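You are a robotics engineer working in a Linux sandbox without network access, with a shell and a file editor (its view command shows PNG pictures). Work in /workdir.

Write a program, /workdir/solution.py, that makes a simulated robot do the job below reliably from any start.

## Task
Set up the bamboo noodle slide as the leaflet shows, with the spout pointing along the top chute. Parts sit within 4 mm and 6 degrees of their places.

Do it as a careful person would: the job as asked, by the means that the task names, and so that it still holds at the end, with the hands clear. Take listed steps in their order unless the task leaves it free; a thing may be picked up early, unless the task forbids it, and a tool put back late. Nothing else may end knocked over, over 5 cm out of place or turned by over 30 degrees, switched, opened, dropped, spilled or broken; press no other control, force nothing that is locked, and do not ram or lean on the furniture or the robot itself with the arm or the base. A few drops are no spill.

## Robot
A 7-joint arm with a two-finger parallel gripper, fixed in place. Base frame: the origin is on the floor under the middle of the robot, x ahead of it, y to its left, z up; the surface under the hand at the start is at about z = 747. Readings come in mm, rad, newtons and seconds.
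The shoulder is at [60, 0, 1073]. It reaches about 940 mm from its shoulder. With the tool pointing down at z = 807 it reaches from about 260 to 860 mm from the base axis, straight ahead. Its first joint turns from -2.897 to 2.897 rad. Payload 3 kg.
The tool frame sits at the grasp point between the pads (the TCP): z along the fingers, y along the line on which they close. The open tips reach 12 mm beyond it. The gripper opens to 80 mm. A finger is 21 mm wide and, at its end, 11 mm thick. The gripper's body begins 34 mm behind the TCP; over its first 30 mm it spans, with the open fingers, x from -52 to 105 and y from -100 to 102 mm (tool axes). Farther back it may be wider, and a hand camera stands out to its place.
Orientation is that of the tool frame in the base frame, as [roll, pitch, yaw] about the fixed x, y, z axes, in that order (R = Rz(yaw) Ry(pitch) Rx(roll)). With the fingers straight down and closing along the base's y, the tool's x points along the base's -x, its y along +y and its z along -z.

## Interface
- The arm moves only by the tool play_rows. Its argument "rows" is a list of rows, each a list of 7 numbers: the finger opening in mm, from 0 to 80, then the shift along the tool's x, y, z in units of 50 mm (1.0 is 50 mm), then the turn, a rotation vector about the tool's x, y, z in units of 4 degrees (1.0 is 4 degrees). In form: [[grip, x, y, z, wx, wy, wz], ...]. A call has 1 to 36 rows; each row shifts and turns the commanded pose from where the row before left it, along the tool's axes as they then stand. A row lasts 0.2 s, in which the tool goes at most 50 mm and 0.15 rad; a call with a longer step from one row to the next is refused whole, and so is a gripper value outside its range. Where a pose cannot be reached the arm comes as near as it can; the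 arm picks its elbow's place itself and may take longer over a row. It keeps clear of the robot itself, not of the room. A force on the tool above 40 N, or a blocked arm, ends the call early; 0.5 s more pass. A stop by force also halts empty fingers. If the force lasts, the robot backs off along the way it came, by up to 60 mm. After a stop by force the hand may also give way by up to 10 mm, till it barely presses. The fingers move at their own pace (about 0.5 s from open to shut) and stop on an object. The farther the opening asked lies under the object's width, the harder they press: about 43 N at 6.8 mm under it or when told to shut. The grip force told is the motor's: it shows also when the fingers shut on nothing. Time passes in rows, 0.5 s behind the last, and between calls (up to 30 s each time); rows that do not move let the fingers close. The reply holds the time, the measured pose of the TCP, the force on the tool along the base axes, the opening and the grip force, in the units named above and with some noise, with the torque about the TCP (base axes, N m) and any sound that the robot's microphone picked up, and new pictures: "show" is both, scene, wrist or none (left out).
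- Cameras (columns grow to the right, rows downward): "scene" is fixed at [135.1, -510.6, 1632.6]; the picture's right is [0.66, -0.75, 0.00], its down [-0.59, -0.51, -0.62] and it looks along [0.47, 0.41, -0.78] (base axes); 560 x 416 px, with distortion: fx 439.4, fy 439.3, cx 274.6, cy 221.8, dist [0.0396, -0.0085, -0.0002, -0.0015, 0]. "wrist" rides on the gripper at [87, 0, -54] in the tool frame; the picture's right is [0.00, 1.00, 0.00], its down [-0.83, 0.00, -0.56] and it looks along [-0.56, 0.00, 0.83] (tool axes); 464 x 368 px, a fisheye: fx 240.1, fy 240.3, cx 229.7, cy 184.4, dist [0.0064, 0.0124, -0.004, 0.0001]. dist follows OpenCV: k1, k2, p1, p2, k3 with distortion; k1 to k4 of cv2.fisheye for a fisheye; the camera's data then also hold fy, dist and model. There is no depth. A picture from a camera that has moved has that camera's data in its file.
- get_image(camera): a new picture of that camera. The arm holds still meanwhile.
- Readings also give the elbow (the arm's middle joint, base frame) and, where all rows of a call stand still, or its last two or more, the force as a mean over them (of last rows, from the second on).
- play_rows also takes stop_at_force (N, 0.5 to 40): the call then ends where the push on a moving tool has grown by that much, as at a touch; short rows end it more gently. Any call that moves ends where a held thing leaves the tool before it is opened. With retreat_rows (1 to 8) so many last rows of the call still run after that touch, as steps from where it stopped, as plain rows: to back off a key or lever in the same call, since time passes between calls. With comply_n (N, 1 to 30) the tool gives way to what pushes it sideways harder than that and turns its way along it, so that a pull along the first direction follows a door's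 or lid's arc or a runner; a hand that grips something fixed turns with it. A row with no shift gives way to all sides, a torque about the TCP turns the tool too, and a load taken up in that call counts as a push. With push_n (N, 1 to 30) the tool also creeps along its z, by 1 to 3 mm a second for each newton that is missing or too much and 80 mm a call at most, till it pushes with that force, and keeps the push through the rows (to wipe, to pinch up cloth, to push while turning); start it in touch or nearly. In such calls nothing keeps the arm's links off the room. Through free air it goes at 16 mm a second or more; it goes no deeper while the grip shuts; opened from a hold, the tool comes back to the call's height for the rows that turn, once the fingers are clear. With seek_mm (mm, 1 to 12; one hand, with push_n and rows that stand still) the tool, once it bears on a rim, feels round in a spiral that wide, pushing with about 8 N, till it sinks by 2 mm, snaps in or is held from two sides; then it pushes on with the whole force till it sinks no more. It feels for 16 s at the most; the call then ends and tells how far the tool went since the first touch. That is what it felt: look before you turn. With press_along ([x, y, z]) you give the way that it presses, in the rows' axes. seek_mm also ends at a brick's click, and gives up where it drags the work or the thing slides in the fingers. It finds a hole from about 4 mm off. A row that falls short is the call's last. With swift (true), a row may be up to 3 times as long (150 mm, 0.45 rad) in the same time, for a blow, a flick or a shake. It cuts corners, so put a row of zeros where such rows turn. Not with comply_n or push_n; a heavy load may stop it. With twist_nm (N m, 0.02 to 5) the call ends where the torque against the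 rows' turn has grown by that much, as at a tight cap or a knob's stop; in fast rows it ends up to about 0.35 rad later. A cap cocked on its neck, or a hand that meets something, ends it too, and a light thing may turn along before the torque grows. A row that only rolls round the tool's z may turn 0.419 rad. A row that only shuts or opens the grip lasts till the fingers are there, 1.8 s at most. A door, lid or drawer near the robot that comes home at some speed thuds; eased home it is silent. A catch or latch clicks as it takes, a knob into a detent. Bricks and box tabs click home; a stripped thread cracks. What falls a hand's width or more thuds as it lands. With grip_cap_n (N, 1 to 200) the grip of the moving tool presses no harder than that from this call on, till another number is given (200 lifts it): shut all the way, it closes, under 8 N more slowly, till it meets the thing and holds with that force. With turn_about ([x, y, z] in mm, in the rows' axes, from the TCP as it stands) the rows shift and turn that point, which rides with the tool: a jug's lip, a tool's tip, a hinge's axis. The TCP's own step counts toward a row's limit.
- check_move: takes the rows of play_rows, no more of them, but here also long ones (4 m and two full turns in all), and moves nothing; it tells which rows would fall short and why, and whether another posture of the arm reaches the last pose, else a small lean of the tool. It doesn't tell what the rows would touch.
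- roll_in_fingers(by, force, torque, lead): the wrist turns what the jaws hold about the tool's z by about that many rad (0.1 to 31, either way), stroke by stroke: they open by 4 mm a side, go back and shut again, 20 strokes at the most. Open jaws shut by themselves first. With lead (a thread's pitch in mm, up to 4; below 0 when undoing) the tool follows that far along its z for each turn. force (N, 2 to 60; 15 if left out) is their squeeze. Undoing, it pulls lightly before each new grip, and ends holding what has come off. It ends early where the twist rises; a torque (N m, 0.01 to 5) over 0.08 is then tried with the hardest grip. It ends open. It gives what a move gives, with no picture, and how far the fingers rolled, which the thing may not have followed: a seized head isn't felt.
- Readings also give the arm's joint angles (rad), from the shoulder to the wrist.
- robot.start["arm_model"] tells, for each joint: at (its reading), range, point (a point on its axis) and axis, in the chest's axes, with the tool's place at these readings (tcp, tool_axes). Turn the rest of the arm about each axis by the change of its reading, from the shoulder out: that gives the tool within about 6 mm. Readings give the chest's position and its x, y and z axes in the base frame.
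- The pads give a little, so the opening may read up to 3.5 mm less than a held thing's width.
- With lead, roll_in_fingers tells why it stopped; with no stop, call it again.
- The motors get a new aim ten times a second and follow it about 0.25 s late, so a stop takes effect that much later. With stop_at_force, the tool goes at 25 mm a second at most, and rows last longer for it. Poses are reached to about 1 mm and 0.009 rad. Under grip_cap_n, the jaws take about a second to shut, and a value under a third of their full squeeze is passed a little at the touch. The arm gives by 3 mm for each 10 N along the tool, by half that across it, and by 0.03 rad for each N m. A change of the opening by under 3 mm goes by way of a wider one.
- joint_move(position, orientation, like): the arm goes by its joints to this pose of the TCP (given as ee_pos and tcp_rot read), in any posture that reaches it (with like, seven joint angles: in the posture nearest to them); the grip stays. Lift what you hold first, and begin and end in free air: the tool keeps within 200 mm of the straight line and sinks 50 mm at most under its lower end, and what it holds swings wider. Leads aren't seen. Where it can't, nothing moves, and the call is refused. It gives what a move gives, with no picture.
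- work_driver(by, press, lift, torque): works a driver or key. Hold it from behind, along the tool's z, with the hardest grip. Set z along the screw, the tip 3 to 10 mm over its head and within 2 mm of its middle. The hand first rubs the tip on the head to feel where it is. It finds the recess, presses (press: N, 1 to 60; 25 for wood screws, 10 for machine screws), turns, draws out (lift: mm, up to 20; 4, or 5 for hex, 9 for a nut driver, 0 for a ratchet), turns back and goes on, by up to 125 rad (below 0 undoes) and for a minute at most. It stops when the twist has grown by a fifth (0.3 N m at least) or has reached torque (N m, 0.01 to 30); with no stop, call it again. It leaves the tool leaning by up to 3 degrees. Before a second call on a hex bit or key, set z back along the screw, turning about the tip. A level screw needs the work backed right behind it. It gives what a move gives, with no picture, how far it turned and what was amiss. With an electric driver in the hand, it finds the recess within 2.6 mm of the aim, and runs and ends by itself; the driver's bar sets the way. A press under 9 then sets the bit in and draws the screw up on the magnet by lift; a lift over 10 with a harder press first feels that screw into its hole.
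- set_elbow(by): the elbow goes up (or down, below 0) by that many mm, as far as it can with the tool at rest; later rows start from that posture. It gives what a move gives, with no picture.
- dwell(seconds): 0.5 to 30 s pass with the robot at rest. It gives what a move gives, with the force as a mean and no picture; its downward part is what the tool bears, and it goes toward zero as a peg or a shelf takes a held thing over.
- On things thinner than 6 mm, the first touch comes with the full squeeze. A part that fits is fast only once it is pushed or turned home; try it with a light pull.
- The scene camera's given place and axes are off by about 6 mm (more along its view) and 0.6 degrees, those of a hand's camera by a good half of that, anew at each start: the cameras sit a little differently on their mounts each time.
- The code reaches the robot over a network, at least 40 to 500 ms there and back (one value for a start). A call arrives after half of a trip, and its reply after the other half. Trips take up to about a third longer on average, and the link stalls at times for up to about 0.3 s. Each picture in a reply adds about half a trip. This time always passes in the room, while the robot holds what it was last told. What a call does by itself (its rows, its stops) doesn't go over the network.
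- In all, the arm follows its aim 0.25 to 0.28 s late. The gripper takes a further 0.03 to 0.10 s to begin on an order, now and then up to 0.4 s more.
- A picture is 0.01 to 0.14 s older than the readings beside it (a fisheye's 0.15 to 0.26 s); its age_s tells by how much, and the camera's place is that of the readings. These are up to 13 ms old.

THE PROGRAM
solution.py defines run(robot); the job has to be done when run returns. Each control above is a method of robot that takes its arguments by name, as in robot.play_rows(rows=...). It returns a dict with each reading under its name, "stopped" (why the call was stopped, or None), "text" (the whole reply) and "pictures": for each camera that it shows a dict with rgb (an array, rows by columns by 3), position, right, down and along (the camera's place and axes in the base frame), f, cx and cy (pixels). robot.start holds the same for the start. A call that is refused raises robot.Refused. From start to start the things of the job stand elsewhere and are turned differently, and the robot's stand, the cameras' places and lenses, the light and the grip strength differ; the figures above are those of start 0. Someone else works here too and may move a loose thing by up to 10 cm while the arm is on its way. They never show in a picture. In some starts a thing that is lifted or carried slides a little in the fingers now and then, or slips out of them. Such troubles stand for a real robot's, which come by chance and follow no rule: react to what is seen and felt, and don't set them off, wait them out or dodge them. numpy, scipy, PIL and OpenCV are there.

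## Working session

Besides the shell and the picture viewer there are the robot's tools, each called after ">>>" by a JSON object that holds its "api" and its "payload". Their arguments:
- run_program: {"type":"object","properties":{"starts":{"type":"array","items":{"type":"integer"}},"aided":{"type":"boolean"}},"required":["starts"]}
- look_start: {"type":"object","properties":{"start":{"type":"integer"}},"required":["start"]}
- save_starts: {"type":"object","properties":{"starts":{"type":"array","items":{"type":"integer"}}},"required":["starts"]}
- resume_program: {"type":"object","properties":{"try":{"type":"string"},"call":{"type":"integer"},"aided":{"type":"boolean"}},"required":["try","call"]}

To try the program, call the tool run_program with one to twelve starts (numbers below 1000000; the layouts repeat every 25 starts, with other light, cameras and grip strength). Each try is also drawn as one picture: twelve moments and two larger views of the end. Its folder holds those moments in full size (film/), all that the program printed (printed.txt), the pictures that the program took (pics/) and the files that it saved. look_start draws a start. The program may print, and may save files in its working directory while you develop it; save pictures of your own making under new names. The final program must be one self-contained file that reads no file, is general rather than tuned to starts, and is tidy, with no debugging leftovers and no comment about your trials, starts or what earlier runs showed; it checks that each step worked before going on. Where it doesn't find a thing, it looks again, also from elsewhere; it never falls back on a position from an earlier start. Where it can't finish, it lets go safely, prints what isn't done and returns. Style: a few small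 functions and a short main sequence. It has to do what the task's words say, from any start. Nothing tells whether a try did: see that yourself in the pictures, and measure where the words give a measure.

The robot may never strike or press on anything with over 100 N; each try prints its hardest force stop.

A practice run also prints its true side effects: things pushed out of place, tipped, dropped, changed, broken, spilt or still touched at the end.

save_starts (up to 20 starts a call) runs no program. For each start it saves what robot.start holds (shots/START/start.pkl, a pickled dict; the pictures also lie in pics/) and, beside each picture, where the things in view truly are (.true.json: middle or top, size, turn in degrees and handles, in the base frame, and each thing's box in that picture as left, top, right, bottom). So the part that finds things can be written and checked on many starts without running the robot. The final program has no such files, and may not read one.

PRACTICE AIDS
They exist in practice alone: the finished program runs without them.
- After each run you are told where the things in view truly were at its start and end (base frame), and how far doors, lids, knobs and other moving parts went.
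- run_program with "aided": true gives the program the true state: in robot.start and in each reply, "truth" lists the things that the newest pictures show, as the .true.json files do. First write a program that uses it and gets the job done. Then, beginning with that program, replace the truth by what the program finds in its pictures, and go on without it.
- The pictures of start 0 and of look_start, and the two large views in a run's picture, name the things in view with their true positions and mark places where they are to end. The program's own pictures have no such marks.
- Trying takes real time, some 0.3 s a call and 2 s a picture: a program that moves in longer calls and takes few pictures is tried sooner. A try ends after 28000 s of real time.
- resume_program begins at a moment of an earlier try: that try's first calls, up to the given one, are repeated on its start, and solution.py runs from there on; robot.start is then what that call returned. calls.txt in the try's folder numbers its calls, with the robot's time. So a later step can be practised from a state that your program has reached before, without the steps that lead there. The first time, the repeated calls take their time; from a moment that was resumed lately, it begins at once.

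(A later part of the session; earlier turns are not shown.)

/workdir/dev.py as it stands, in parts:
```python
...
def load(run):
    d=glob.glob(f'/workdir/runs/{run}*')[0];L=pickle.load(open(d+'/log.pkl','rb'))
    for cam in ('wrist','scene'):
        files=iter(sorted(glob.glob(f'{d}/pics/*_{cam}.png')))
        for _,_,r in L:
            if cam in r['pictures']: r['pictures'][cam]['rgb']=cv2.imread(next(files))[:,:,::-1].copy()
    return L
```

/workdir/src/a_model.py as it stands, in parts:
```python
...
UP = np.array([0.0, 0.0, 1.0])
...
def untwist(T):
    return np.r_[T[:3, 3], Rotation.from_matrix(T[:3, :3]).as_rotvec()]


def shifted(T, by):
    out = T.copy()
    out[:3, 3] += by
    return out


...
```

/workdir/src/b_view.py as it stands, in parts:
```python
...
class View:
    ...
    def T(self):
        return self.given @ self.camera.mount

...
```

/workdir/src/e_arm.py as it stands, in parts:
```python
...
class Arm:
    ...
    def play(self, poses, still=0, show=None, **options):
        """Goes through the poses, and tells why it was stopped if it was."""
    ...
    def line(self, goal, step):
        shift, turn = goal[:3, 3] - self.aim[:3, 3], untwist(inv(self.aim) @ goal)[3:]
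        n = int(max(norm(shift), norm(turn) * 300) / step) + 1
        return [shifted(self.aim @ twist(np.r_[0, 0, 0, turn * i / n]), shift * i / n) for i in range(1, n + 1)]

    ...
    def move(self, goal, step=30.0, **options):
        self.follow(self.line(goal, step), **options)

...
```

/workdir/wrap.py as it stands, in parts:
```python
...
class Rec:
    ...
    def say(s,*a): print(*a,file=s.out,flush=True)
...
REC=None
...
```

```bash
cd /workdir && cat src/g_job.py; cat build.py wrap.py spies.py tr.py pics.py dev.py
```

```text
# ---------------------------------------------------------------- moving a part

HOVER = 55.0
IN_HAND = np.array([2, 1.5, 2, 0.008, 0.02, 0.008])
STANDING = np.array([2, 2, 1, 0.004, 0.004, 0.006])


def sight(part, view, bench):
    """Brings a part's place up to date from a close picture."""
    seen = refit(part, [view], bench)
    if seen.support < FAINT:
        bench.lost.append(part)
        raise Mishap(f"the {part.shape.name} isn't where it was")
    part.T = seen.thing.T


def pick(arm, bench, part, move):
    """Grips a part, looking again on the way down, and lifts it."""
    grip = inv(part.T) @ move.pick
    arm.opening = move.hold.opening
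    if not arm.cross(shifted(move.pick, UP * HOVER), bench.things()):
        raise Mishap(f"no free way to the {part.shape.name}")
    for height in (HOVER, HOVER / 2):
        sight(part, arm.look(shifted(part.T @ grip, UP * height)), bench)
    sight(part, arm.look(part.T @ grip, 4, stop_at_force=8), bench)
    if norm((part.T @ grip - arm.T)[:3, 3]) > 2.5:
        arm.move(part.T @ grip, 3, stop_at_force=8)
    askew = untwist(inv(arm.T) @ part.T @ grip) * [1, 0, 1, 0, 1, 0]
    arm.jaws(0)
    if abs(arm.width - move.hold.width + 1.5) > 3 or arm.width < 1.5:
        arm.jaws(move.hold.opening)
        bench.lost.append(part)
        raise Mishap(f"the {part.shape.name} isn't between the fingers")
    arm.load = Thing(part.shape, twist(askew) @ inv(grip))
    arm.move(shifted(arm.T, UP * 30), 8)


def measure(arm, bench, part, view):
    """Finds how the part sits in the fingers, where it may have slid, and the board in the same picture."""
    others = bench.things(part)

    def fitted(slide, play, reaches):
        return fit(Thing(part.shape, view.tool @ slide @ arm.load.T), [view], others, play, reaches, view.tool)

    seen = fitted(np.eye(4), IN_HAND, (5, 3, 2, 1))
    if seen.support < 0.45:
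        slides = [pose((x, 0, z), pitch=a * DEG) for x, z, a in product((-6, 0, 6), (-6, 0, 6, 12), range(-18, 19, 6))]
        seen = max([seen] + [fitted(T, IN_HAND * [3, 1, 3, 1, 4, 1], (5, 3, 2, 1)) for T in slides], key=lambda f: f.support)
    if seen.support < FAINT:
        raise Mishap(f"the {part.shape.name} can't be seen in the fingers")
    part.T, arm.load.T = seen.thing.T, inv(view.tool) @ seen.thing.T
    return fit(bench.board, [view], others[1:], STANDING, (3, 2, 1)).thing.T


def bring_over(arm, bench, part, hold, target, above):
    """Carries the held part to above its target, with the hand turned where it has room."""
    others = bench.things(part)
    for _ in range(3):
        hold = hold._replace(T=inv(arm.load.T))
        _, gap, stand = best_stand(target, part.shape, hold, cloud(others), lift_height(target, others))
        if gap < 1 or not arm.cross(shifted(stand, UP * (above + 20)), others):
            raise Mishap(f"no room to set the {part.shape.name} down")
        measure(arm, bench, part, arm.look())
        slide = untwist(arm.load.T @ hold.T)
        if norm(slide[:3]) < 6 and norm(slide[3:]) < 4 * DEG:
            return stand @ inv(hold.T)
    raise Mishap(f"the {part.shape.name} keeps sliding")


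def align(arm, bench, part, target, above):
    """Lowers the held part to just over its place, by sight, and gives the tool's pose that seats it."""
    seated = target @ inv(arm.load.T)
    for extra in (12, 4, 0, 0, 0):
        board = measure(arm, bench, part, arm.look(shifted(seated, UP * (above + extra)), 20))
        seated = board @ inv(bench.board.T) @ target @ inv(arm.load.T)
        error = untwist(inv(part.T) @ shifted(seated, UP * (above + extra)) @ arm.load.T)
        if extra < 10 and norm(error[:2]) < 0.9 and norm(error[3:]) < 0.012:
            break
    return seated


def insert(arm, seated, socket):
    """Feeds the held part down by touch, feeling for the socket if it lands on the rim."""
    arm.play(arm.line(shifted(seated, -UP * 4), 2), stop_at_force=4)
    if socket and arm.T[2, 3] - seated[2, 3] > 3 and arm.width > 1.5:
        arm.play([], still=10, push_n=8, seek_mm=4, press_along=[float(v) for v in -arm.T[2, :3]])
    if arm.width < 1.5:
        raise Mishap("the part slipped out")
    return arm.T[2, 3] - seated[2, 3] < (3.5 if socket else 8)


def put(arm, bench, part, hold, target):
    """Sets the held part into its place, lets go and looks at it."""
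    socket = target[2, 3] > TABLE_Z + 2 and target[2, 2] > 0.9
    above = 25 if target[2, 3] < TABLE_Z + 40 else 18
    target = bring_over(arm, bench, part, hold, target, above)
    for _ in range(3):
        if insert(arm, align(arm, bench, part, target, above), socket):
            break
        arm.move(shifted(arm.T, UP * 20), 5)
    else:
        raise Mishap(f"the {part.shape.name} doesn't go in")
    arm.load, part.T = None, target
    arm.jaws(hold.opening)
    sight(part, arm.look(shifted(arm.T, UP * HOVER), 12), bench)


def carry(arm, bench, part, move, target):
    """Takes a part to its target. If that fails, it goes back where it was, or is noted as lost."""
    origin = part.T
    try:
        pick(arm, bench, part, move)
        put(arm, bench, part, move.hold, target)
    except Mishap:
        if arm.load and arm.width > 1.5:
            put(arm, bench, part, move.hold, origin)
        raise
    finally:
        if arm.load:
            part.T = arm.T @ arm.load.T
            bench.lost.append(part)
            free_hand(arm)


def free_hand(arm):
    """Lowers whatever the fingers still hold until it rests, and opens them."""
    if arm.load and arm.width > 1.5:
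        arm.play(arm.line(shifted(arm.T, UP * (TABLE_Z + 15 - arm.T[2, 3])), 3), stop_at_force=4)
        arm.jaws(min(80.0, arm.width + 14))
    arm.load = None
    arm.play(arm.line(shifted(arm.T, UP * 40), 10))


# ---------------------------------------------------------------- choosing the next move

def gap_of(move):
    return move.gap if move else -100


def free_spots(bench, part, rest):
    """Poses on the open table where a part can wait, the roomiest first."""
    points, spots = cloud(bench.things(part))[::2, :2], []
    turns = np.arange(0, 360, 45) * DEG if part.shape in (*CHUTES, SPOUT_CUP) or rest[2, 2] < 0.7 else [0]
    for x, y, turn in product(range(-560, 561, 40), range(-120, 241, 40), turns):
        T = bench.board.T @ pose((x, y, 0), turn) @ rest
        own = apply(T, part.shape.points[::len(part.shape.points) // 12])[:, :2]
        if all(cv2.pointPolygonTest(bench.extent, p, True) > 5 for p in own.tolist()):
            gap = min(norm(points - p, axis=1).min() for p in own)
            if gap > 30:
                spots.append((min(gap, 130) - 0.25 * abs(norm(T[:2, 3]) - 600), T))
    return [T for _, T in sorted(spots, key=lambda spot: -spot[0])]


def parking(bench, part, rest=np.eye(4), onward=None):
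    """A move that sets a part down on the open table, such that it can go on to an onward pose."""
    others = bench.things(part)
    for T in free_spots(bench, part, rest)[:12]:
        if onward is None or gap_of(plan(Thing(part.shape, T), onward(T), others)) > 9:
            move = plan(part, T, others, rough=True)
            if gap_of(move) > 1:
                return part, move, T
    return None


def stand_up(bench, part):
    """A move that stands a lying part up, or else lays it where that can be done."""
    way = parking(bench, part) or parking(bench, part, rests(part.shape)[-2], lambda T: pose((*T[:2, 3], TABLE_Z)))
    if way is None:
        raise Defeat(f"the {part.shape.name} has fallen where it can't be gripped")
    return way


def next_move(bench, shape, target, loose):
    """The part for this step, or else what has to be moved first, with its plan and its target."""
    for part in filter(lies, loose):
        return stand_up(bench, part)
    move, part = max(((plan(t, target, bench.things(t)), t) for t in loose if t.shape is shape),
                     key=lambda m: min(gap_of(m[0]), 20) + 100 * (norm(m[1].T[:2, 3] - target[:2, 3]) < 60))
    if gap_of(move) >= 7:
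        return part, move, target
    near = [t for t in loose if t.shape in POSTS and t.shape.height > shape.height and norm(t.middle() - part.middle()) < 330]
    near.sort(key=lambda t: -gap_of(plan(part, target, bench.things(part, t))) - t.shape.height / 100)
    for t in near:
        way = parking(bench, t)
        if way and way[1].gap >= 7:
            return way
    way = parking(bench, part, onward=lambda T: target)
    if way and way[1].gap > gap_of(move) + 3:
        return way
    if gap_of(move) > 1:
        return part, move, target
    raise Defeat(f"no way to grip the {shape.name}")


def build(arm, bench):
    """Does the first step that isn't done, again and again, until all are."""
    for _ in range(36):
        placed = bench.placed()
        if None not in placed:
            return
        shape, spot = STEPS[placed.index(None)]
        try:
            carry(arm, bench, *next_move(bench, shape, bench.board.T @ spot, [t for t in bench.parts if t not in placed]))
        except Mishap:
            take_stock(arm, bench)
    raise Defeat("too many mishaps")


def run(robot):
    arm = Arm(robot)
    bench = survey(arm)
    build(arm, bench)
    arm.move(shifted(arm.T, UP * 60))
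import sys,glob
parts=[open(f).read() for f in sorted(glob.glob('/workdir/src/*.py'))]
for f in sys.argv[1:]:
    parts.append('\n\n'+open('/workdir/'+f).read().replace("exec(open('/workdir/spies.py').read()) if False else None\nSPIES\n",open('/workdir/spies.py').read()))
open('/workdir/solution.py','w').write(''.join(parts))
compile(''.join(parts),'solution.py','exec')
# ---- dev wrapper
import pickle,time,traceback,functools
np.set_printoptions(precision=1,suppress=True,linewidth=200)
NAMES={'socket board':BOARD,'shortest bamboo post':SHORTEST,'short bamboo post':SHORT,'tall bamboo post':TALL,'tallest bamboo post':TALLEST,'long bamboo chute':LONG_CHUTE,'short bamboo chute':SHORT_CHUTE,'bamboo dipping cup':CUP,'bamboo spout cup':SPOUT_CUP,'small cedar tub':TUB,'woven noodle sieve':SIEVE}
class Rec:
    def __init__(s,robot):
        s.r=robot;s.start=robot.start;s.log=[('start',{},s.slim(robot.start))];s.Refused=robot.Refused;s.out=open('trace.txt','w');s.npic=0;s.last=robot.start;s.t0=time.process_time()
    def slim(s,r):
        r=dict(r);r['pictures']={k:{a:b for a,b in p.items() if a!='rgb'} for k,p in r.get('pictures',{}).items()};return r
    def say(s,*a): print(*a,file=s.out,flush=True)
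    def __getattr__(s,name):
        def f(**kw):
            r=getattr(s.r,name)(**kw);s.log.append((name,kw,s.slim(r)))
            if r.get('pictures'): s.npic+=1
            if 'ee_pos' in r:
                s.last=r
                o={k:v for k,v in kw.items() if k not in('rows','show','press_along')}
                s.say(f"  #{len(s.log)-1} n{len(kw.get('rows',[]))}",o or '',np.array(r['ee_pos']),'F',np.array(r['wrist_force']),'w',r['gripper_width'],f"pic{s.npic}" if r.get('pictures') else '',r['stopped'] or '',[l for l in r['text'].split('\n') if l.split(':')[0] not in ('t','ee_pos','tcp_rot','wrist_force','moment','gripper_width','finger_force','joint angles','elbow',"joints allow a turn about the tool's z of",'chest position','chest axes','mean force','stopped') and not l.startswith(('stopped','picture'))] or '')
            return r
        return f
REC=None
def truth_err(part):
    c=[t for t in REC.last.get('truth',[]) if NAMES.get(t['name']) is part.shape]
    if not c: return ''
    m=apply(part.T,(part.shape.points.min(0)+part.shape.points.max(0))/2)
    t=min(c,key=lambda t:norm(m-t['centre']))
    return f"est-true {m-t['centre']} tilt {np.degrees(np.arccos(min(1,part.T[2,2]))):.1f}/{t['tilt']}"+(f" yaw {np.degrees(wrap(heading(part.T)-t['yaw']*DEG)):.1f}" if part.shape in (*CHUTES,SPOUT_CUP,BOARD) else '')
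def spy(name,before=None,after=None):
    f=globals()[name]
    @functools.wraps(f)
    def g(*a,**k):
        if before: before(*a,**k)
        r=f(*a,**k)
        if after: after(r,*a,**k)
        return r
    globals()[name]=g
LASTFIT=[]
spy('fit',after=lambda r,*a,**k:(LASTFIT.append(r),LASTFIT.__delitem__(slice(0,-4))))
exec(open('/workdir/spies.py').read()) if False else None
SPIES
_run=run
def run(robot):
    global REC
    REC=Rec(robot)
    try: _run(REC)
    except Exception:
        REC.say(traceback.format_exc());print(traceback.format_exc().strip().split(chr(10))[-1])
    finally:
        print('cpu',round(time.process_time()-REC.t0));pickle.dump(REC.log,open('log.pkl','wb'))
def rel(bench,T): return apply(inv(bench.board.T),T[:3,3]).round().astype(int)
spy('carry',before=lambda arm,bench,part,move,target:REC.say(f"CARRY #{len(REC.log)-1} {part.shape.name} {rel(bench,part.T)}{' lying' if lies(part) else ''} to {rel(bench,target)} gap {move.gap:.0f} pick {np.degrees(polar(move.pick)[3:5]).round()} place {np.degrees(polar(move.place)[3:5]).round()} cost {move.hold.cost:.1f}"))
spy('sight',after=lambda r,part,*a:REC.say(f"    sight {LASTFIT[-1].support:.2f}/{LASTFIT[-1].count}",truth_err(part)))
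OLD=[0]
spy('measure',before=lambda arm,*a:OLD.__setitem__(0,arm.load.T.copy()),after=lambda r,arm,bench,part,view:REC.say(f"    measure {LASTFIT[-2].support:.2f}/{LASTFIT[-2].count} d",untwist(arm.load.T@inv(OLD[0]))*[1,1,1,57,57,57],truth_err(part),f'| board {LASTFIT[-1].support:.2f}',untwist(inv(bench.board.T)@r)*[1,1,1,57,57,57]))
spy('insert',after=lambda r,arm,seated,*a:REC.say("    insert",r,arm.T[:3,3]-seated[:3,3]))
spy('survey',after=lambda b,arm:(REC.say('SURVEY mount',untwist(arm.camera.mount)*[1,1,1,57,57,57],arm.camera.tint,truth_err(b.board)),[REC.say('   ',t.shape.name,apply(inv(b.board.T),t.T[:3,3]),round(wrap(heading(t.T)-heading(b.board.T))/DEG)) for t in b.things()]))
spy('find_again',after=lambda r,bench,part,chart:REC.say('FIND',part.shape.name,'lost' if part in bench.lost else 'found',rel(bench,part.T),truth_err(part)))
_mi=Mishap.__init__
Mishap.__init__=lambda s,*a:(REC.say('MISHAP',*a,f'(last fit {LASTFIT[-1].support:.2f}/{LASTFIT[-1].count})'),_mi(s,*a))[1]
import sys,glob,re
for d in sorted(glob.glob(f'/workdir/runs/{sys.argv[1]}*')):
    print('==',d)
    for l in open(d+'/trace.txt'):
        l=l.rstrip()
        if l.startswith('  #'):
            if 'push_n' in l or ('stopped' in l and 'as much as was asked' not in l) or "['" in l: print(re.sub(r'; the commanded pose[^\[]*','',l)[:230])
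        elif re.match(r'    (sight|measure)',l):
            if len(sys.argv)>2: print(l[:170])
        elif not re.match(r'    (board|leaflet|holder|\w+ post|tub|sieve|\w+ cup|\w+ chute) \[|\s+(File|~|\^)',l): print(l[:170])
import sys,glob,cv2,numpy as np
run=sys.argv[1];d=glob.glob(f'/workdir/runs/{run}*')[0]
ims=[]
for k in sys.argv[2:]:
    im=cv2.imread(sorted(glob.glob(f'{d}/pics/*_wrist.png'))[int(k)])[::-1,::-1];im=cv2.resize(im,None,fx=1.5,fy=1.5,interpolation=cv2.INTER_CUBIC);cv2.putText(im,k,(5,25),0,.9,(255,255,255),2);ims.append(im)
nc=min(3,len(ims)) if len(ims)!=4 else 2
while len(ims)%nc: ims.append(ims[0]*0)
cv2.imwrite('/workdir/v/a.png',np.vstack([np.hstack(ims[i:i+nc]) for i in range(0,len(ims),nc)]))
import pickle,glob,sys,time,os
for f in sorted(glob.glob('/workdir/src/*.py')):
    exec(compile(open(f).read(),f,'exec'))
np.set_printoptions(precision=2,suppress=True,linewidth=170)
NAMES={'socket board':BOARD,'shortest bamboo post':SHORTEST,'short bamboo post':SHORT,'tall bamboo post':TALL,'tallest bamboo post':TALLEST,'long bamboo chute':LONG_CHUTE,'short bamboo chute':SHORT_CHUTE,'bamboo dipping cup':CUP,'bamboo spout cup':SPOUT_CUP,'small cedar tub':TUB,'woven noodle sieve':SIEVE}
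def true_things(tr):
    return [Thing(NAMES[t['name']],pose((*t['centre'][:2],t['foot_top_z'][0]),t['yaw']*DEG)) for t in tr if t['name'] in NAMES]
def overlay(view,things,others=(),sc=3,crop=True,reach=2,size=None):
    im=cv2.resize(view.lens['rgb'][:,:,::-1],None,fx=sc,fy=sc,interpolation=cv2.INTER_CUBIC);U=[]
    for t in things:
        rows=visible_rows(t,view,[s for o in others if o is not t for s in o.solids()])
        if not len(rows): continue
        off,cl,fo=find_edges(view,rows,reach);uv=(view.project(rows[:,:3])+.5)*sc-.5;U.append(uv)
        for u,o,c in zip(uv,off,cl):
            cv2.circle(im,tuple(np.round(u*4).astype(int)),4,(0,0,255) if c<.25 else (255,0,0) if abs(o)<1.2 else (255,0,255),-1,cv2.LINE_AA,2)
    if crop and U:
        U=np.vstack(U);lo=np.maximum(U.min(0)-25,0).astype(int);hi=(U.max(0)+25).astype(int);im=im[lo[1]:hi[1],lo[0]:hi[0]]
    im=im[::-1,::-1] if view.fisheye else im
    if size:
        k=min(size[0]/im.shape[1],size[1]/im.shape[0]);im=cv2.resize(im,None,fx=k,fy=k,interpolation=cv2.INTER_AREA)
        o=np.zeros((size[1],size[0],3),'u1');o[:im.shape[0],:im.shape[1]]=im[:size[1],:size[0]];im=o
    return np.ascontiguousarray(im)
def sheet(ims,nc,name='v/a.png'):
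    ims=list(ims)
    while len(ims)%nc: ims.append(ims[0]*0)
    cv2.imwrite('/workdir/'+name,np.vstack([np.hstack(ims[i:i+nc]) for i in range(0,len(ims),nc)]))
LEAF={0:(347,235,-2),1:(307,307,14),2:(324,287,-10),3:(247,293,1),4:(308,272,3),5:(269,294,-1),6:(341,303,5),7:(317,234,5),9:(284,245,-5),14:(320,266,1),17:(383,250,1),24:(334,268,2)}
def fixed_truth(tr):
    TT=true_things(tr)
    for t in TT:
        if t.shape is SPOUT_CUP: t.T=t.T@pose((-19,0,0))
    return TT
def layout(s):
    import tl
    TT=fixed_truth(tl.things(s%25));b=[t for t in TT if t.shape is BOARD][0]
    x,y,a=LEAF.get(s%25,(320,265,0))
    return b,[t for t in TT if t is not b],Thing(LEAFLET,b.T@pose((x,y,0),a*DEG))
def load(run):
    d=glob.glob(f'/workdir/runs/{run}*')[0];L=pickle.load(open(d+'/log.pkl','rb'))
    for cam in ('wrist','scene'):
        files=iter(sorted(glob.glob(f'{d}/pics/*_{cam}.png')))
        for _,_,r in L:
            if cam in r['pictures']: r['pictures'][cam]['rgb']=cv2.imread(next(files))[:,:,::-1].copy()
    return L
```

```bash
cd /workdir && python tr.py 014 v | head -150; cat runs/014_start0/calls.txt | head -5; ls runs/014_start0
```

```text
== /workdir/runs/014_start0
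SURVEY mount [ 3.1 -0.6  1.1  0.4  0.1  0.2] [-0.1 -0.3] est-true [ 0.9  0.5 -0. ] tilt 0.0/0 yaw -0.2
CARRY #18 tub [294 -70   0] to [-125  -55    8] gap 29 pick [-7.  0.] place [ 2. -0.] cost 0.0
    sight 1.00/191 est-true [ 1.  -0.1  0. ] tilt 0.0/0
    sight 0.99/180 est-true [ 0.7 -0.1  0. ] tilt 0.0/0
    sight 0.88/170 est-true [ 1.  -0.9  0. ] tilt 0.0/0
    measure 0.84/153 d [0.9 0.5 0.3 0.3 0.9 0. ] est-true [ 1.2  0.4 -0.3] tilt 1.1/0 | board 0.51 [-0.1  0.4 -0.4  0.  -0.1  0. ]
    measure 0.85/151 d [ 0.4 -0.5  0.3  0.  -0.   0. ] est-true [ 1.  -0.1  0.3] tilt 0.3/1 | board 0.48 [ 0.1  0.1 -0.5  0.  -0.1 -0. ]
    measure 0.85/152 d [-0.4  0.4 -0.2  0.  -0.1 -0. ] est-true [ 0.7  0.1 -0.2] tilt 0.3/1 | board 0.46 [-0.   0.  -0.2  0.  -0.1 -0. ]
    measure 0.88/153 d [ 0.1  0.2 -0.9 -0.3 -0.6  0. ] est-true [1.2 0.8 1.3] tilt 0.7/1 | board 0.45 [-0.   0.2 -0.1  0.  -0.1 -0. ]
    measure 0.85/153 d [ 0.4  0.   0.1 -0.1  0.1  0. ] est-true [0.8 0.7 1. ] tilt 0.1/0 | board 0.47 [ 0.1 -0.  -0.3  0.  -0.1 -0. ]
    measure 0.90/154 d [-0.5  0.1 -0.3 -0.1 -0.3 -0. ] est-true [0.4 0.9 1.2] tilt 0.4/0 | board 0.47 [-0.1  0.2 -0.2  0.  -0.1  0. ]
    insert True [0.4 1.4 1.7]
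    sight 0.90/191 est-true [ 1.   0.8 -0. ] tilt 0.0/0
CARRY #34 sieve [278  87   0] to [-125  -55   30] gap 19 pick [-4.  0.] place [ 2. -0.] cost 0.0
    sight 0.85/265 est-true [1.1 0.7 0. ] tilt 0.0/0
    sight 0.54/259 est-true [2.  0.4 0. ] tilt 0.0/0
    sight 0.67/255 est-true [1.4 0.9 0. ] tilt 0.0/0
    measure 0.78/240 d [-0.7  0.1 -0.3 -0.3 -0.1  0. ] est-true [0.5 0.9 0.6] tilt 0.5/0 | board 0.74 [-0.1 -0.2 -0.3  0.2  0.1  0.2]
    measure 0.82/240 d [-0.2  0.   0.1  0.   0.1  0. ] est-true [0.8 1.  0.5] tilt 0.1/0 | board 0.66 [ 0.1  0.  -0.4  0.1  0.1  0.3]
    measure 0.81/238 d [-0.1  0.2  0.  -0.  -0.   0. ] est-true [1.3 1.1 1.1] tilt 0.1/0 | board 0.57 [ 0.1  0.4 -0.7  0.2  0.1  0.3]
    measure 0.81/232 d [ 0.  -0.5 -0.4  0.  -0.  -0. ] est-true [1.  0.9 1.2] tilt 0.1/0 | board 0.54 [ 0.5  0.4 -0.6  0.2 -0.   0.2]
    measure 0.81/240 d [ 0.4  0.3  0.3 -0.   0.  -0. ] est-true [0.1 0.9 0.9] tilt 0.1/0 | board 0.53 [ 0.3  0.4 -1.   0.2 -0.1  0.2]
    measure 0.81/230 d [-0.  -0.4 -0.1 -0.  -0.   0. ] est-true [0.8 0.9 1. ] tilt 0.1/0 | board 0.55 [ 0.4  0.4 -0.9  0.2 -0.1  0.2]
    insert True [-0.7  0.4  1.8]
    sight 0.78/263 est-true [ 0.7  0.8 -0. ] tilt 0.0/0
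CARRY #50 dipping cup [383 178   0] to [-20   3   8] gap 20 pick [-3. 12.] place [68. 12.] cost 0.6
    sight 0.95/161 est-true [1.6 0.3 0.5] tilt 0.0/0
    sight 0.94/162 est-true [2.  0.2 0.5] tilt 0.0/0
    sight 0.86/135 est-true [ 3.4 -0.9  0.5] tilt 0.0/0
    measure 0.96/128 d [ 1.7 -0.7 -1.4  0.2 -0.5 -0. ] est-true [1.1 1.3 1.1] tilt 0.3/0 | board 0.38 [ 0.5 -0.2 -0.3  0.1  0.1  0.1]
    measure 0.95/134 d [ 0.3  0.2 -0.5  0.1 -0.  -0. ] est-true [1.3 1.  1.6] tilt 0.3/0 | board 0.35 [ 0.4 -0.3  0.  -0.   0.2  0.1]
    measure 0.95/131 d [-0.3  0.2  0.3 -0.1  0.1  0. ] est-true [0.6 1.6 1.4] tilt 0.3/0 | board 0.69 [-0.2 -0.4 -0.2  0.   0.3  0.2]
    measure 0.96/129 d [ 0.3 -0.2 -0.2  0.  -0.1 -0. ] est-true [0.7 0.6 1.3] tilt 0.5/0 | board 0.59 [ 0.4 -0.3 -0.  -0.   0.3  0.1]
  #63 n10 {'push_n': 8, 'seek_mm': 4} [591.2  22.2 799.2] F [-1.5 -5.1 12.2] w 46.2   ['the tool went since the first touch: [-3.3, 0.3, -0.2]']
    insert True [-3.5  0.7  1.1]
    sight 0.83/133 est-true [1.3 0.9 0.5] tilt 0.0/0
CARRY #65 dipping cup [-20  -1   8] to [-20   3   8] gap 17 pick [-22.   0.] place [-22.   0.] cost 0.0
    sight 0.69/133 est-true [1.8 0.3 0.5] tilt 0.0/0
    sight 0.62/134 est-true [2.  0.1 0.5] tilt 0.0/0
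    sight 0.70/133 est-true [ 2.8 -0.4  0.5] tilt 0.0/0
    measure 0.91/147 d [ 0.8  0.7 -1.6  1.  -0.8 -0. ] est-true [1.7 0.8 0.8] tilt 1.3/1 | board 0.88 [ 1.1 -3.3 -0.4  0.1  0.   0.2]
    measure 0.91/145 d [ 0.4  0.3 -0.4  0.1  0.1  0. ] est-true [0.7 0.4 0.8] tilt 0.4/1 | board 0.87 [ 1.1 -3.3 -0.1  0.3 -0.   0.2]
    measure 0.88/147 d [-0.1 -0.2 -0.1  0.1 -0.   0. ] est-true [1.2 0.  1.2] tilt 0.4/0 | board 0.86 [ 1.2 -3.1 -0.2  0.3 -0.   0.2]
    insert True [0.3 0.8 1.6]
    sight 0.69/133 est-true [1.4 0.1 0.5] tilt 0.0/0
CARRY #79 dipping cup [421  29   0] to [60  3  8] gap 24 pick [-6.  0.] place [-24.   0.] cost 0.0
    sight 0.84/156 est-true [1.  0.8 0.5] tilt 0.0/0
    sight 0.88/160 est-true [1.3 0.5 0.5] tilt 0.0/0
    sight 0.88/160 est-true [1.9 0.1 0.5] tilt 0.0/0
    measure 0.89/149 d [ 1.1  0.6 -1.  -0.1 -0.4 -0. ] est-true [1.4 0.2 1.4] tilt 0.4/0 | board 0.81 [ 1.5 -3.2 -0.3  0.2 -0.   0.1]
    measure 0.90/147 d [ 0.   0.5  0.5 -0.   0.1  0. ] est-true [1.5 0.6 0.4] tilt 0.2/0 | board 0.75 [ 1.  -3.  -0.5  0.2 -0.1  0.1]
    measure 0.87/147 d [ 0.1  0.  -0.6  0.  -0.1  0. ] est-true [1.4 0.4 1.4] tilt 0.3/0 | board 0.74 [ 0.9 -3.1 -0.2  0.2 -0.1  0.1]
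  #91 n10 {'push_n': 8, 'seek_mm': 4} [590.3 -62.3 802.2] F [-0.4 -0.1  1.6] w 46.9  stopped in row 10: it sank and bears again, or is held from two sides['the tool went since the first touch: [-2.2, 0.8, 0.8]']
    insert True [-1.4 -0.6  2.2]
    sight 0.72/134 est-true [0.9 0.3 0.5] tilt 0.0/0
CARRY #93 dipping cup [62  0  8] to [60  3  8] gap 24 pick [-24.   0.] place [-24.   0.] cost 0.0
    sight 0.73/133 est-true [0.8 0.3 0.5] tilt 0.0/0
    sight 0.69/133 est-true [1.2 0.5 0.5] tilt 0.0/0
    sight 0.68/133 est-true [ 2.  -0.2  0.5] tilt 0.0/0
    measure 0.87/146 d [ 0.8  1.  -1.1 -0.3 -0.5 -0. ] est-true [1.4 0.7 1.2] tilt 0.7/0 | board 0.81 [ 1.3 -3.3 -0.5  0.1 -0.   0.1]
    measure 0.87/147 d [ 0.3 -0.1  0.3 -0.1  0.2 -0. ] est-true [ 1.  -0.1  0.9] tilt 0.1/1 | board 0.74 [ 1.2 -3.4 -0.5  0.1 -0.1  0. ]
    measure 0.87/146 d [ 0.1 -0.1 -0.7  0.1 -0.   0. ] est-true [0.6 0.  1.7] tilt 0.4/0 | board 0.76 [ 1.3 -3.4 -0.2  0.2 -0.1 -0. ]
    insert True [0.7 1.5 1.4]
    sight 0.70/134 est-true [1.2 0.2 0.5] tilt 0.0/0
CARRY #106 shortest post [233 185   0] to [-20 -70   8] gap 9 pick [-23.   0.] place [48. -0.] cost 0.0
    sight 0.60/116 est-true [ 1.6 -0.6  0. ] tilt 0.0/0
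    sight 0.53/117 est-true [ 2.2 -0.4  0. ] tilt 0.0/0
    sight 0.57/116 est-true [ 2.9 -1.1  0. ] tilt 0.0/0
    measure 0.57/95 d [-0.3 -0.2 -0.   0.1  0.3  0. ] est-true [2.1 1.7 0.6] tilt 0.1/0 | board 0.67 [ 1.3 -3.5 -0.4  0.2  0.2  0.2]
    measure 0.55/99 d [ 0.1 -0.1 -0.1  0.1  0.  -0. ] est-true [2.2 1.3 0. ] tilt 0.2/0 | board 0.68 [ 0.9 -3.4 -0.3  0.2  0.2  0.3]
    measure 0.54/91 d [-0.3  0.3  0.2 -0.   0.6 -0. ] est-true [ 2.3  1.8 -0. ] tilt 0.2/1 | board 0.70 [ 1.  -3.2 -0.3  0.2  0.2  0.2]
  #118 n10 {'push_n': 8, 'seek_mm': 4} [514.1  19.2 799.3] F [ 2.3 -2.7  7.3] w 24.7   ['the tool went since the first touch: [-3.3, 1.0, -0.1]']
    insert True [-2.8  1.8  0.5]
    sight 0.58/98 est-true [ 1.8  1.6 -0. ] tilt 0.0/0
CARRY #120 shortest post [-21 -75   8] to [-20 -70   8] gap 19 pick [47. -0.] place [48. -0.] cost 0.0
    sight 0.53/98 est-true [ 1.3  0.6 -0. ] tilt 0.0/0
    sight 0.57/96 est-true [ 1.7  1.2 -0. ] tilt 0.0/0
    sight 0.42/96 est-true [ 2.8  3.1 -0. ] tilt 0.0/0
    measure 0.42/88 d [ 0.9 -1.  15.7  0.6  2.5 -0. ] est-true [ 3.   2.3 -0.1] tilt 2.7/2 | board 0.47 [ 0.8 -4.4 -0.8 -0.1  0.2  0.1]
    measure 0.49/105 d [-1.2  1.3  1.   0.3  0.3 -0. ] est-true [ 4.9  0.3 -1. ] tilt 0.4/2 | board 0.87 [ 0.7 -5.7 -0.2  0.1  0.1  0.3]
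    measure 0.49/105 d [-0.3 -0.2  0.3 -0.3  0.5  0. ] est-true [ 4.7  0.2 -1.1] tilt 0.4/3 | board 0.56 [ 1.  -4.8 -0.3 -0.1  0.1  0. ]
    measure 0.49/105 d [-0.2  0.1 -0.1 -0.1  0.3  0. ] est-true [ 4.4  1.1 -1.3] tilt 0.7/3 | board 0.64 [ 1.  -5.1 -0.4  0.   0.1  0. ]
    measure 0.47/105 d [ 0.1  0.1 -0.4 -0.1  0.1  0. ] est-true [ 4.5  0.6 -0.8] tilt 0.2/3 | board 0.73 [ 1.  -5.3 -0.3  0.1  0.1  0. ]
    insert True [1.1 0.3 0.2]
MISHAP the shortest post isn't where it was (last fit 0.26/98)
FIND tub lost [-126  -54    8] est-true [ 7.   0.8 -0. ] tilt 0.0/0
FIND shortest post found [-18 -77   7] est-true [ 0.5  0.2 -0.5] tilt 1.3/0
FIND tub lost [-126  -54    8] est-true [ 7.   0.8 -0. ] tilt 0.0/0
FIND tub lost [-126  -54    8] est-true [ 7.   0.8 -0. ] tilt 0.0/0
Traceback (most recent call last):
<run_path>.Mishap: the shortest post isn't where it was

During handling of the above exception, another exception occurred:

Traceback (most recent call last):
<run_path>.Defeat: not found: tub

1 6.8 s play_rows
2 8.4 s play_rows
3 13.5 s play_rows
4 15.1 s play_rows
5 18.3 s play_rows
calls.txt
film
film.png
log.pkl
pics
printed.txt
solution.py
trace.txt
```

View /workdir/start0/pics/000_scene.png

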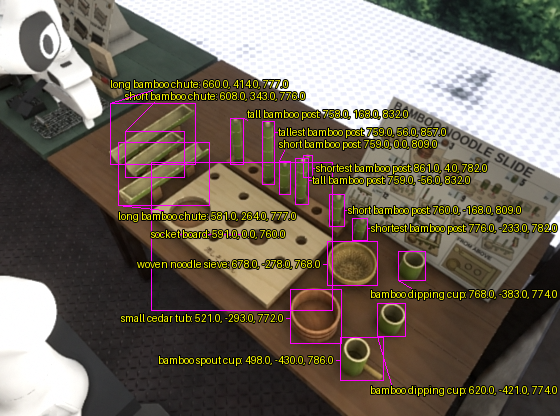

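```bash
cd /workdir && grep -n -E "^  #(2[7-9]|3[0-3]|4[6-9]|5[89]|6[0-4]|7[4-8]|8[7-9]|9[0-2]|10[2-5]|11[4-9]|12[0-9]|13[0-9]) " runs/014_start0/trace.txt | cut -c1-260; python - <<'E'
import pickle
L=pickle.load(open('runs/014_start0/log.pkl','rb'))
print(L[62][2]['text']);print(L[63][2]['text']); print([k for k in L[63][2]]); print(L[62][1]['rows'][:2],len(L[62][1]['rows']))
for t in L[63][2].get('truth',[])[:3]: print(t)
E
```

```text
51:  #27 n5  [521.5 171.4 839.2] F [-0.3 -0.8  0.3] w 4.0 pic14  
53:  #28 n3  [521.  171.1 830.5] F [-0.3 -0.4 -0.5] w 4.0 pic15  
55:  #29 n3  [520.1 170.4 826.3] F [-0.4  0.1 -0.8] w 4.0 pic16  
57:  #30 n3  [520.2 170.5 826.1] F [ 0.   0.3 -1.4] w 4.0 pic17  
59:  #31 n3  [519.3 171.4 826.1] F [-0.3  0.2 -0.5] w 4.0 pic18  
61:  #32 n15 {'stop_at_force': 4} [520.1 172.8 802. ] F [-0.1  0.   0.4] w 4.0  stopped in row 14: the force on the tool changed by as much as was asked; the commanded pose now lies on the row's line, as far along as the tool got 
63:  #33 n1  [519.  172.2 801.9] F [-0.1  0.   0.8] w 26.8   
85:  #46 n3  [545.2  71.5 844. ] F [ 0.1 -0.7 -0.1] w 3.7 pic27  
87:  #47 n3  [545.8  70.9 845. ] F [ 0.2 -0.4 -0.5] w 3.7 pic28  
89:  #48 n15 {'stop_at_force': 4} [545.1  72.5 820.6] F [ 0.9 -0.2  0.9] w 3.7  stopped in row 13: the force on the tool changed by as much as was asked; the commanded pose now lies on the row's line, as far along as the tool got 
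91:  #49 n1  [545.1  72.6 820.6] F [-0.2  0.5 -0.8] w 26.8   
105:  #58 n2  [595.8  19.6 882. ] F [1.  0.5 0.6] w 46.3 pic33  
107:  #59 n5  [595.3  20.6 835. ] F [ 0.9  0.6 -0.1] w 46.3 pic34  
109:  #60 n3  [595.6  21.8 827.1] F [ 0.  -0.4 -0.8] w 46.3 pic35  
111:  #61 n3  [594.7  21.1 823.9] F [-0.4  0.1 -0.3] w 46.3 pic36  
113:  #62 n15 {'stop_at_force': 4} [594.1  22.1 807.2] F [ 3.3  0.  -0.3] w 46.3  stopped in row 10: the force on the tool changed by as much as was asked; the commanded pose now lies on the row's line, as far along as the tool got 
114:  #63 n10 {'push_n': 8, 'seek_mm': 4} [591.2  22.2 799.2] F [-1.5 -5.1 12.2] w 46.2   ['the tool went since the first touch: [-3.3, 0.3, -0.2]']
116:  #64 n1  [591.   22.1 799.3] F [ 0.3 -0.3  1.1] w 70.4   
131:  #74 n2  [593.1  21.2 885.7] F [-0.3 -0.4  0.2] w 46.6 pic41  
133:  #75 n5  [596.6  19.1 834.3] F [ 1.   0.3 -0.1] w 46.6 pic42  
135:  #76 n3  [592.9  18.  824.7] F [ 0.2  0.4 -0.2] w 46.6 pic43  
137:  #77 n17 {'stop_at_force': 4} [592.6  19.  798.4] F [ 0.2 -0.5  0.4] w 46.6  stopped in row 16: the force on the tool changed by as much as was asked; the commanded pose now lies on the row's line, as far along as the tool got 
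139:  #78 n1  [592.6  19.  798.4] F [-0.2 -0.5 -0.2] w 69.5   
153:  #87 n2  [593.5 -57.5 882. ] F [-0.1 -0.6 -0.6] w 46.9 pic48  
155:  #88 n5  [594.5 -60.6 838.6] F [-0.8 -0.5 -0.6] w 46.9 pic49  
157:  #89 n3  [591.4 -61.9 830. ] F [ 1.3  0.2 -0.7] w 46.9 pic50  
159:  #90 n17 {'stop_at_force': 4} [592.6 -63.7 817.6] F [ 0.8 -0.6 -0.5] w 46.9  stopped in row 9: the force on the tool changed by as much as was asked; the commanded pose now lies on the row's line, as far along as the tool got 
160:  #91 n10 {'push_n': 8, 'seek_mm': 4} [590.3 -62.3 802.2] F [-0.4 -0.1  1.6] w 46.9  stopped in row 10: it sank and bears again, or is held from two sides; the commanded pose is now the measured one ['the tool went since the first touch: [-2.2, 0.8, 0.8]']
162:  #92 n1  [590.2 -62.  801.2] F [ 0.2 -0.1 -0.4] w 69.7   
178:  #102 n5  [593.  -61.5 836.8] F [ 0.1 -0.9  0.3] w 46.9 pic56  
180:  #103 n3  [589.6 -61.3 827.9] F [ 0.   0.7 -0.2] w 46.9 pic57  
182:  #104 n17 {'stop_at_force': 4} [590.9 -59.7 799. ] F [-0.9 -0.7 -0.1] w 46.9  stopped in row 15: the force on the tool changed by as much as was asked; the commanded pose now lies on the row's line, as far along as the tool got 
184:  #105 n1  [590.9 -59.7 799. ] F [ 0.5 -0.4 -0.4] w 69.8   
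198:  #114 n2  [522.5  18.2 884.7] F [ 0.  -0.4  0. ] w 24.8 pic62  
200:  #115 n5  [519.5  21.  837.1] F [0.3 0.2 0.1] w 24.8 pic63  
202:  #116 n3  [516.7  18.1 828.2] F [ 0.7 -1.7 -0.4] w 24.8 pic64  
204:  #117 n17 {'stop_at_force': 4} [517.3  18.2 814.7] F [2.3 1.5 0. ] w 24.8  stopped in row 9: the force on the tool changed by as much as was asked; the commanded pose now lies on the row's line, as far along as the tool got 
205:  #118 n10 {'push_n': 8, 'seek_mm': 4} [514.1  19.2 799.3] F [ 2.3 -2.7  7.3] w 24.7   ['the tool went since the first touch: [-3.3, 1.0, -0.1]']
207:  #119 n1  [513.9  19.1 799.3] F [-0.4 -0.8  0.2] w 47.7   
208:  #120 n7  [513.9  19.4 851.7] F [0.8 0.3 0.2] w 47.7 pic65  
211:  #121 n2  [516.2  21.4 853.3] F [-0.6  0.5  0.4] w 47.7   
212:  #122 n3  [517.4  21.6 854.4] F [-0.2 -0.1 -1.1] w 47.7 pic66  
214:  #123 n3  [516.4  20.3 826.5] F [ 0.2 -0.3 -0.7] w 47.7 pic67  
216:  #124 n9 {'stop_at_force': 8} [516.5  20.8 799.8] F [ 0.3 -0.7 -0.3] w 47.7 pic68  
218:  #125 n1 {'stop_at_force': 8} [517.3  23.1 800. ] F [ 0.6  0.5 -0.1] w 47.7   
219:  #126 n1  [517.   23.3 799.9] F [ 1.  -0.1  0.8] w 24.6   
220:  #127 n4  [516.6  24.7 830. ] F [ 0.6 -0.2  0.2] w 24.2   
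221:  #128 n3  [523.   20.8 883.7] F [ 0.   0.3 -0.6] w 24.2   
222:  #129 n2  [522.8  20.8 883.6] F [-0.1  0.2 -0.1] w 24.2 pic69  
224:  #130 n9  [520.7  21.  901.8] F [ 0.9 -0.7 -0.5] w 24.2   
225:  #131 n2  [520.7  20.9 901.7] F [-0.5  0.  -0.7] w 24.2 pic70  
227:  #132 n5  [520.2  20.9 853.9] F [1.4 0.7 0.5] w 24.2 pic71  
229:  #133 n3  [515.8  19.6 845.5] F [-0.4 -0.2 -0.7] w 24.2 pic72  
231:  #134 n3  [514.8  19.1 840.6] F [0.7 0.  0.6] w 24.2 pic73  
233:  #135 n15 {'stop_at_force': 4} [515.9  19.4 816.1] F [-0.6  0.   0.2] w 24.2  stopped in row 15: the force on the tool changed by as much as was asked; the commanded pose now lies on the row's line, as far along as the tool got 
235:  #136 n1  [515.9  19.4 816.1] F [-0.3  0.3 -0.4] w 48.3   
236:  #137 n7  [516.6  19.1 870.7] F [0.7 0.3 0.2] w 48.3 pic74  
238:  #138 n7  [542.5  21.5 978.4] F [ 0.4 -0.5  0.8] w 79.8   
239:  #139 n3  [542.3  21.4 978. ] F [0.5 0.9 0.2] w 79.8 pic75  
t: 194.6
ee_pos: [594.1, 22.1, 807.2]
tcp_rot: [3.142, 0.21, -1.92]
wrist_force: [3.3, 0.0, -0.3]
moment: [0.06, -0.07, 0.02]
gripper_width: 46.3
finger_force: 43.4
joint angles: [-0.162, 0.431, 0.188, 2.302, 0.34, 0.36, -1.532]
elbow: [265.8, -18.4, 1326.5]
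joints allow a turn about the tool's z of: [4.014, -3.142]
chest position: [-0.0, 0.0, 1073.0]
chest axes: [[1.0, 0.0, 0.0], [0.0, 1.0, 0.0], [0.0, 0.0, 1.0]]
stopped in row 10: the force on the tool changed by as much as was asked; the commanded pose now lies on the row's line, as far along as the tool got
t: 212.8
ee_pos: [591.2, 22.2, 799.2]
tcp_rot: [3.138, 0.181, -1.847]
wrist_force: [-1.5, -5.1, 12.2]
mean force: [1.1, -0.16, 7.26]
moment: [-0.15, 0.01, 0.01]
gripper_width: 46.2
finger_force: 42.6
joint angles: [-0.157, 0.45, 0.18, 2.295, 0.271, 0.37, -1.543]
elbow: [266.8, -19.6, 1320.3]
joints allow a turn about the tool's z of: [4.189, -2.967]
the tool went since the first touch: [-3.3, 0.3, -0.2]
chest position: [-0.3, -0.1, 1073.0]
chest axes: [[1.0, 0.0, 0.0003], [0.0, 1.0, 0.0001], [-0.0003, -0.0001, 1.0]]
['stopped', 'text', 't', 'ee_pos', 'tcp_rot', 'wrist_force', 'mean force', 'moment', 'gripper_width', 'finger_force', 'joint angles', 'elbow', "joints allow a turn about the tool's z of", 'the tool went since the first touch', 'chest position', 'chest axes', 'truth', 'pictures']
[[0.0, 0.007962126884621057, -0.00020715125271181023, 0.03808913071383586, 0.00035952932060919385, 0.0012881058312510347, 0.0004241699062989036], [0.0, 0.007958695496773771, -0.00020643093982926076, 0.03808985175818634, 0.00035952932060912034, 0.0012881058312507183, 0.000424169906299104]] 15
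{'name': 'socket board', 'centre': [588.0, -1.0, 760.0], 'size': [400.0, 240.0, 26.0], 'yaw': -90.0, 'tilt': 0, 'foot_top_z': [747.0, 773.0]}
{'name': 'shortest bamboo post', 'centre': [861.0, 4.0, 782.0], 'size': [26.0, 26.0, 70.0], 'yaw': -39.0, 'tilt': 0, 'foot_top_z': [747.0, 817.0]}
{'name': 'shortest bamboo post', 'centre': [776.0, -233.0, 782.0], 'size': [26.0, 26.0, 70.0], 'yaw': -169.0, 'tilt': 0, 'foot_top_z': [747.0, 817.0]}
```

```bash
cd /workdir && cat > x2.py <<'E'
def _exp(robot):
    arm=Arm(robot);arm.opening=0.0
    top=arm.T.copy();top[:3,3]=[517.0,18.6,826]
    def board(): return [t['centre'][:2] for t in arm.reading['truth'] if t['name']=='socket board'],[(t['centre'],t['tilt']) for t in arm.reading['truth'] if t['name']=='shortest bamboo post' and t['centre'][0]<600]
    for off in [(0,0),(1.5,1),(3,0),(3,2),(0,2),(-1.5,0),(0,-1.5),(5,1)]:
        arm.move(shifted(top,[*off,0]),5);arm.play([],still=2)
        p0=arm.T[:3,3].copy();b0=board();t0=arm.reading['t']
        why=arm.play(arm.line(shifted(arm.aim,-UP*31),2),stop_at_force=7,comply_n=1.5)
        REC.say('EXP',off,p0,b0,'->',arm.T[:3,3],arm.reading['wrist_force'],board(),np.degrees(untwist(inv(top)@arm.T)[3:]),round(arm.reading['t']-t0,1),why)
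        arm.play(arm.line(shifted(arm.T,UP*(826-arm.T[2,3])),4),comply_n=2)
_run=_exp
E
python build.py wrap.py x2.py
```

```text
(no output)
```

>>> {"api": "resume_program", "payload": {"try": "014_start0", "call": 116, "aided": true}}

```text
start 0: the program ran to its end; ended at 387 s after 32 calls; force stops 0; side effects: slide low1 is still touched; picture: runs/015_start0/film.png
truly, at the start (base frame, mm): socket board middle [591.0, 0.0, 760.0], turned -90.0 degrees; shortest bamboo post middle [861.0, 4.0, 782.0], turned -39.0 degrees; shortest bamboo post middle [776.0, -233.0, 782.0], turned -169.0 degrees; short bamboo post middle [759.0, 0.0, 809.0], turned -90.0 degrees; short bamboo post middle [760.0, -168.0, 809.0], turned -90.0 degrees; tall bamboo post middle [758.0, 168.0, 832.0], turned -90.0 degrees; tall bamboo post middle [759.0, -56.0, 832.0], turned -90.0 degrees; tallest bamboo post middle [759.0, 56.0, 857.0], turned -90.0 degrees; long bamboo chute middle [581.0, 264.0, 777.0], turned 2.0 degrees; short bamboo chute middle [608.0, 343.0, 776.0], turned -180.0 degrees; long bamboo chute middle [660.0, 414.0, 777.0], turned 179.0 degrees; bamboo dipping cup middle [768.0, -383.0, 774.0], turned -85.0 degrees; bamboo dipping cup middle [620.0, -421.0, 774.0], turned 9.0 degrees; bamboo spout cup middle [498.0, -430.0, 786.0], turned -83.0 degrees; small cedar tub middle [521.0, -293.0, 772.0], turned -114.0 degrees; woven noodle sieve middle [678.0, -278.0, 768.0], turned -93.0 degrees
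truly, at the end (base frame, mm): socket board middle [588.0, 0.0, 760.0], turned -90.0 degrees; shortest bamboo post middle [861.0, 4.0, 782.0], turned -39.0 degrees; shortest bamboo post middle [520.0, 17.0, 810.0], turned -77.0 degrees; short bamboo post middle [759.0, 0.0, 809.0], turned -90.0 degrees; short bamboo post middle [760.0, -168.0, 809.0], turned -90.0 degrees; tall bamboo post middle [758.0, 168.0, 832.0], turned -90.0 degrees; tall bamboo post middle [759.0, -56.0, 832.0], turned -90.0 degrees; tallest bamboo post middle [759.0, 56.0, 857.0], turned -90.0 degrees; long bamboo chute middle [581.0, 264.0, 777.0], turned 2.0 degrees; short bamboo chute middle [608.0, 343.0, 776.0], turned -180.0 degrees; long bamboo chute middle [660.0, 414.0, 777.0], turned 179.0 degrees; bamboo dipping cup middle [591.0, 19.0, 782.0], turned 16.0 degrees; bamboo dipping cup middle [591.0, -59.0, 782.0], turned 16.0 degrees; bamboo spout cup middle [498.0, -430.0, 786.0], turned -83.0 degrees; small cedar tub middle [534.0, 125.0, 780.0], turned -62.0 degrees; woven noodle sieve middle [678.0, -278.0, 768.0], turned -93.0 degrees
cpu 0
```

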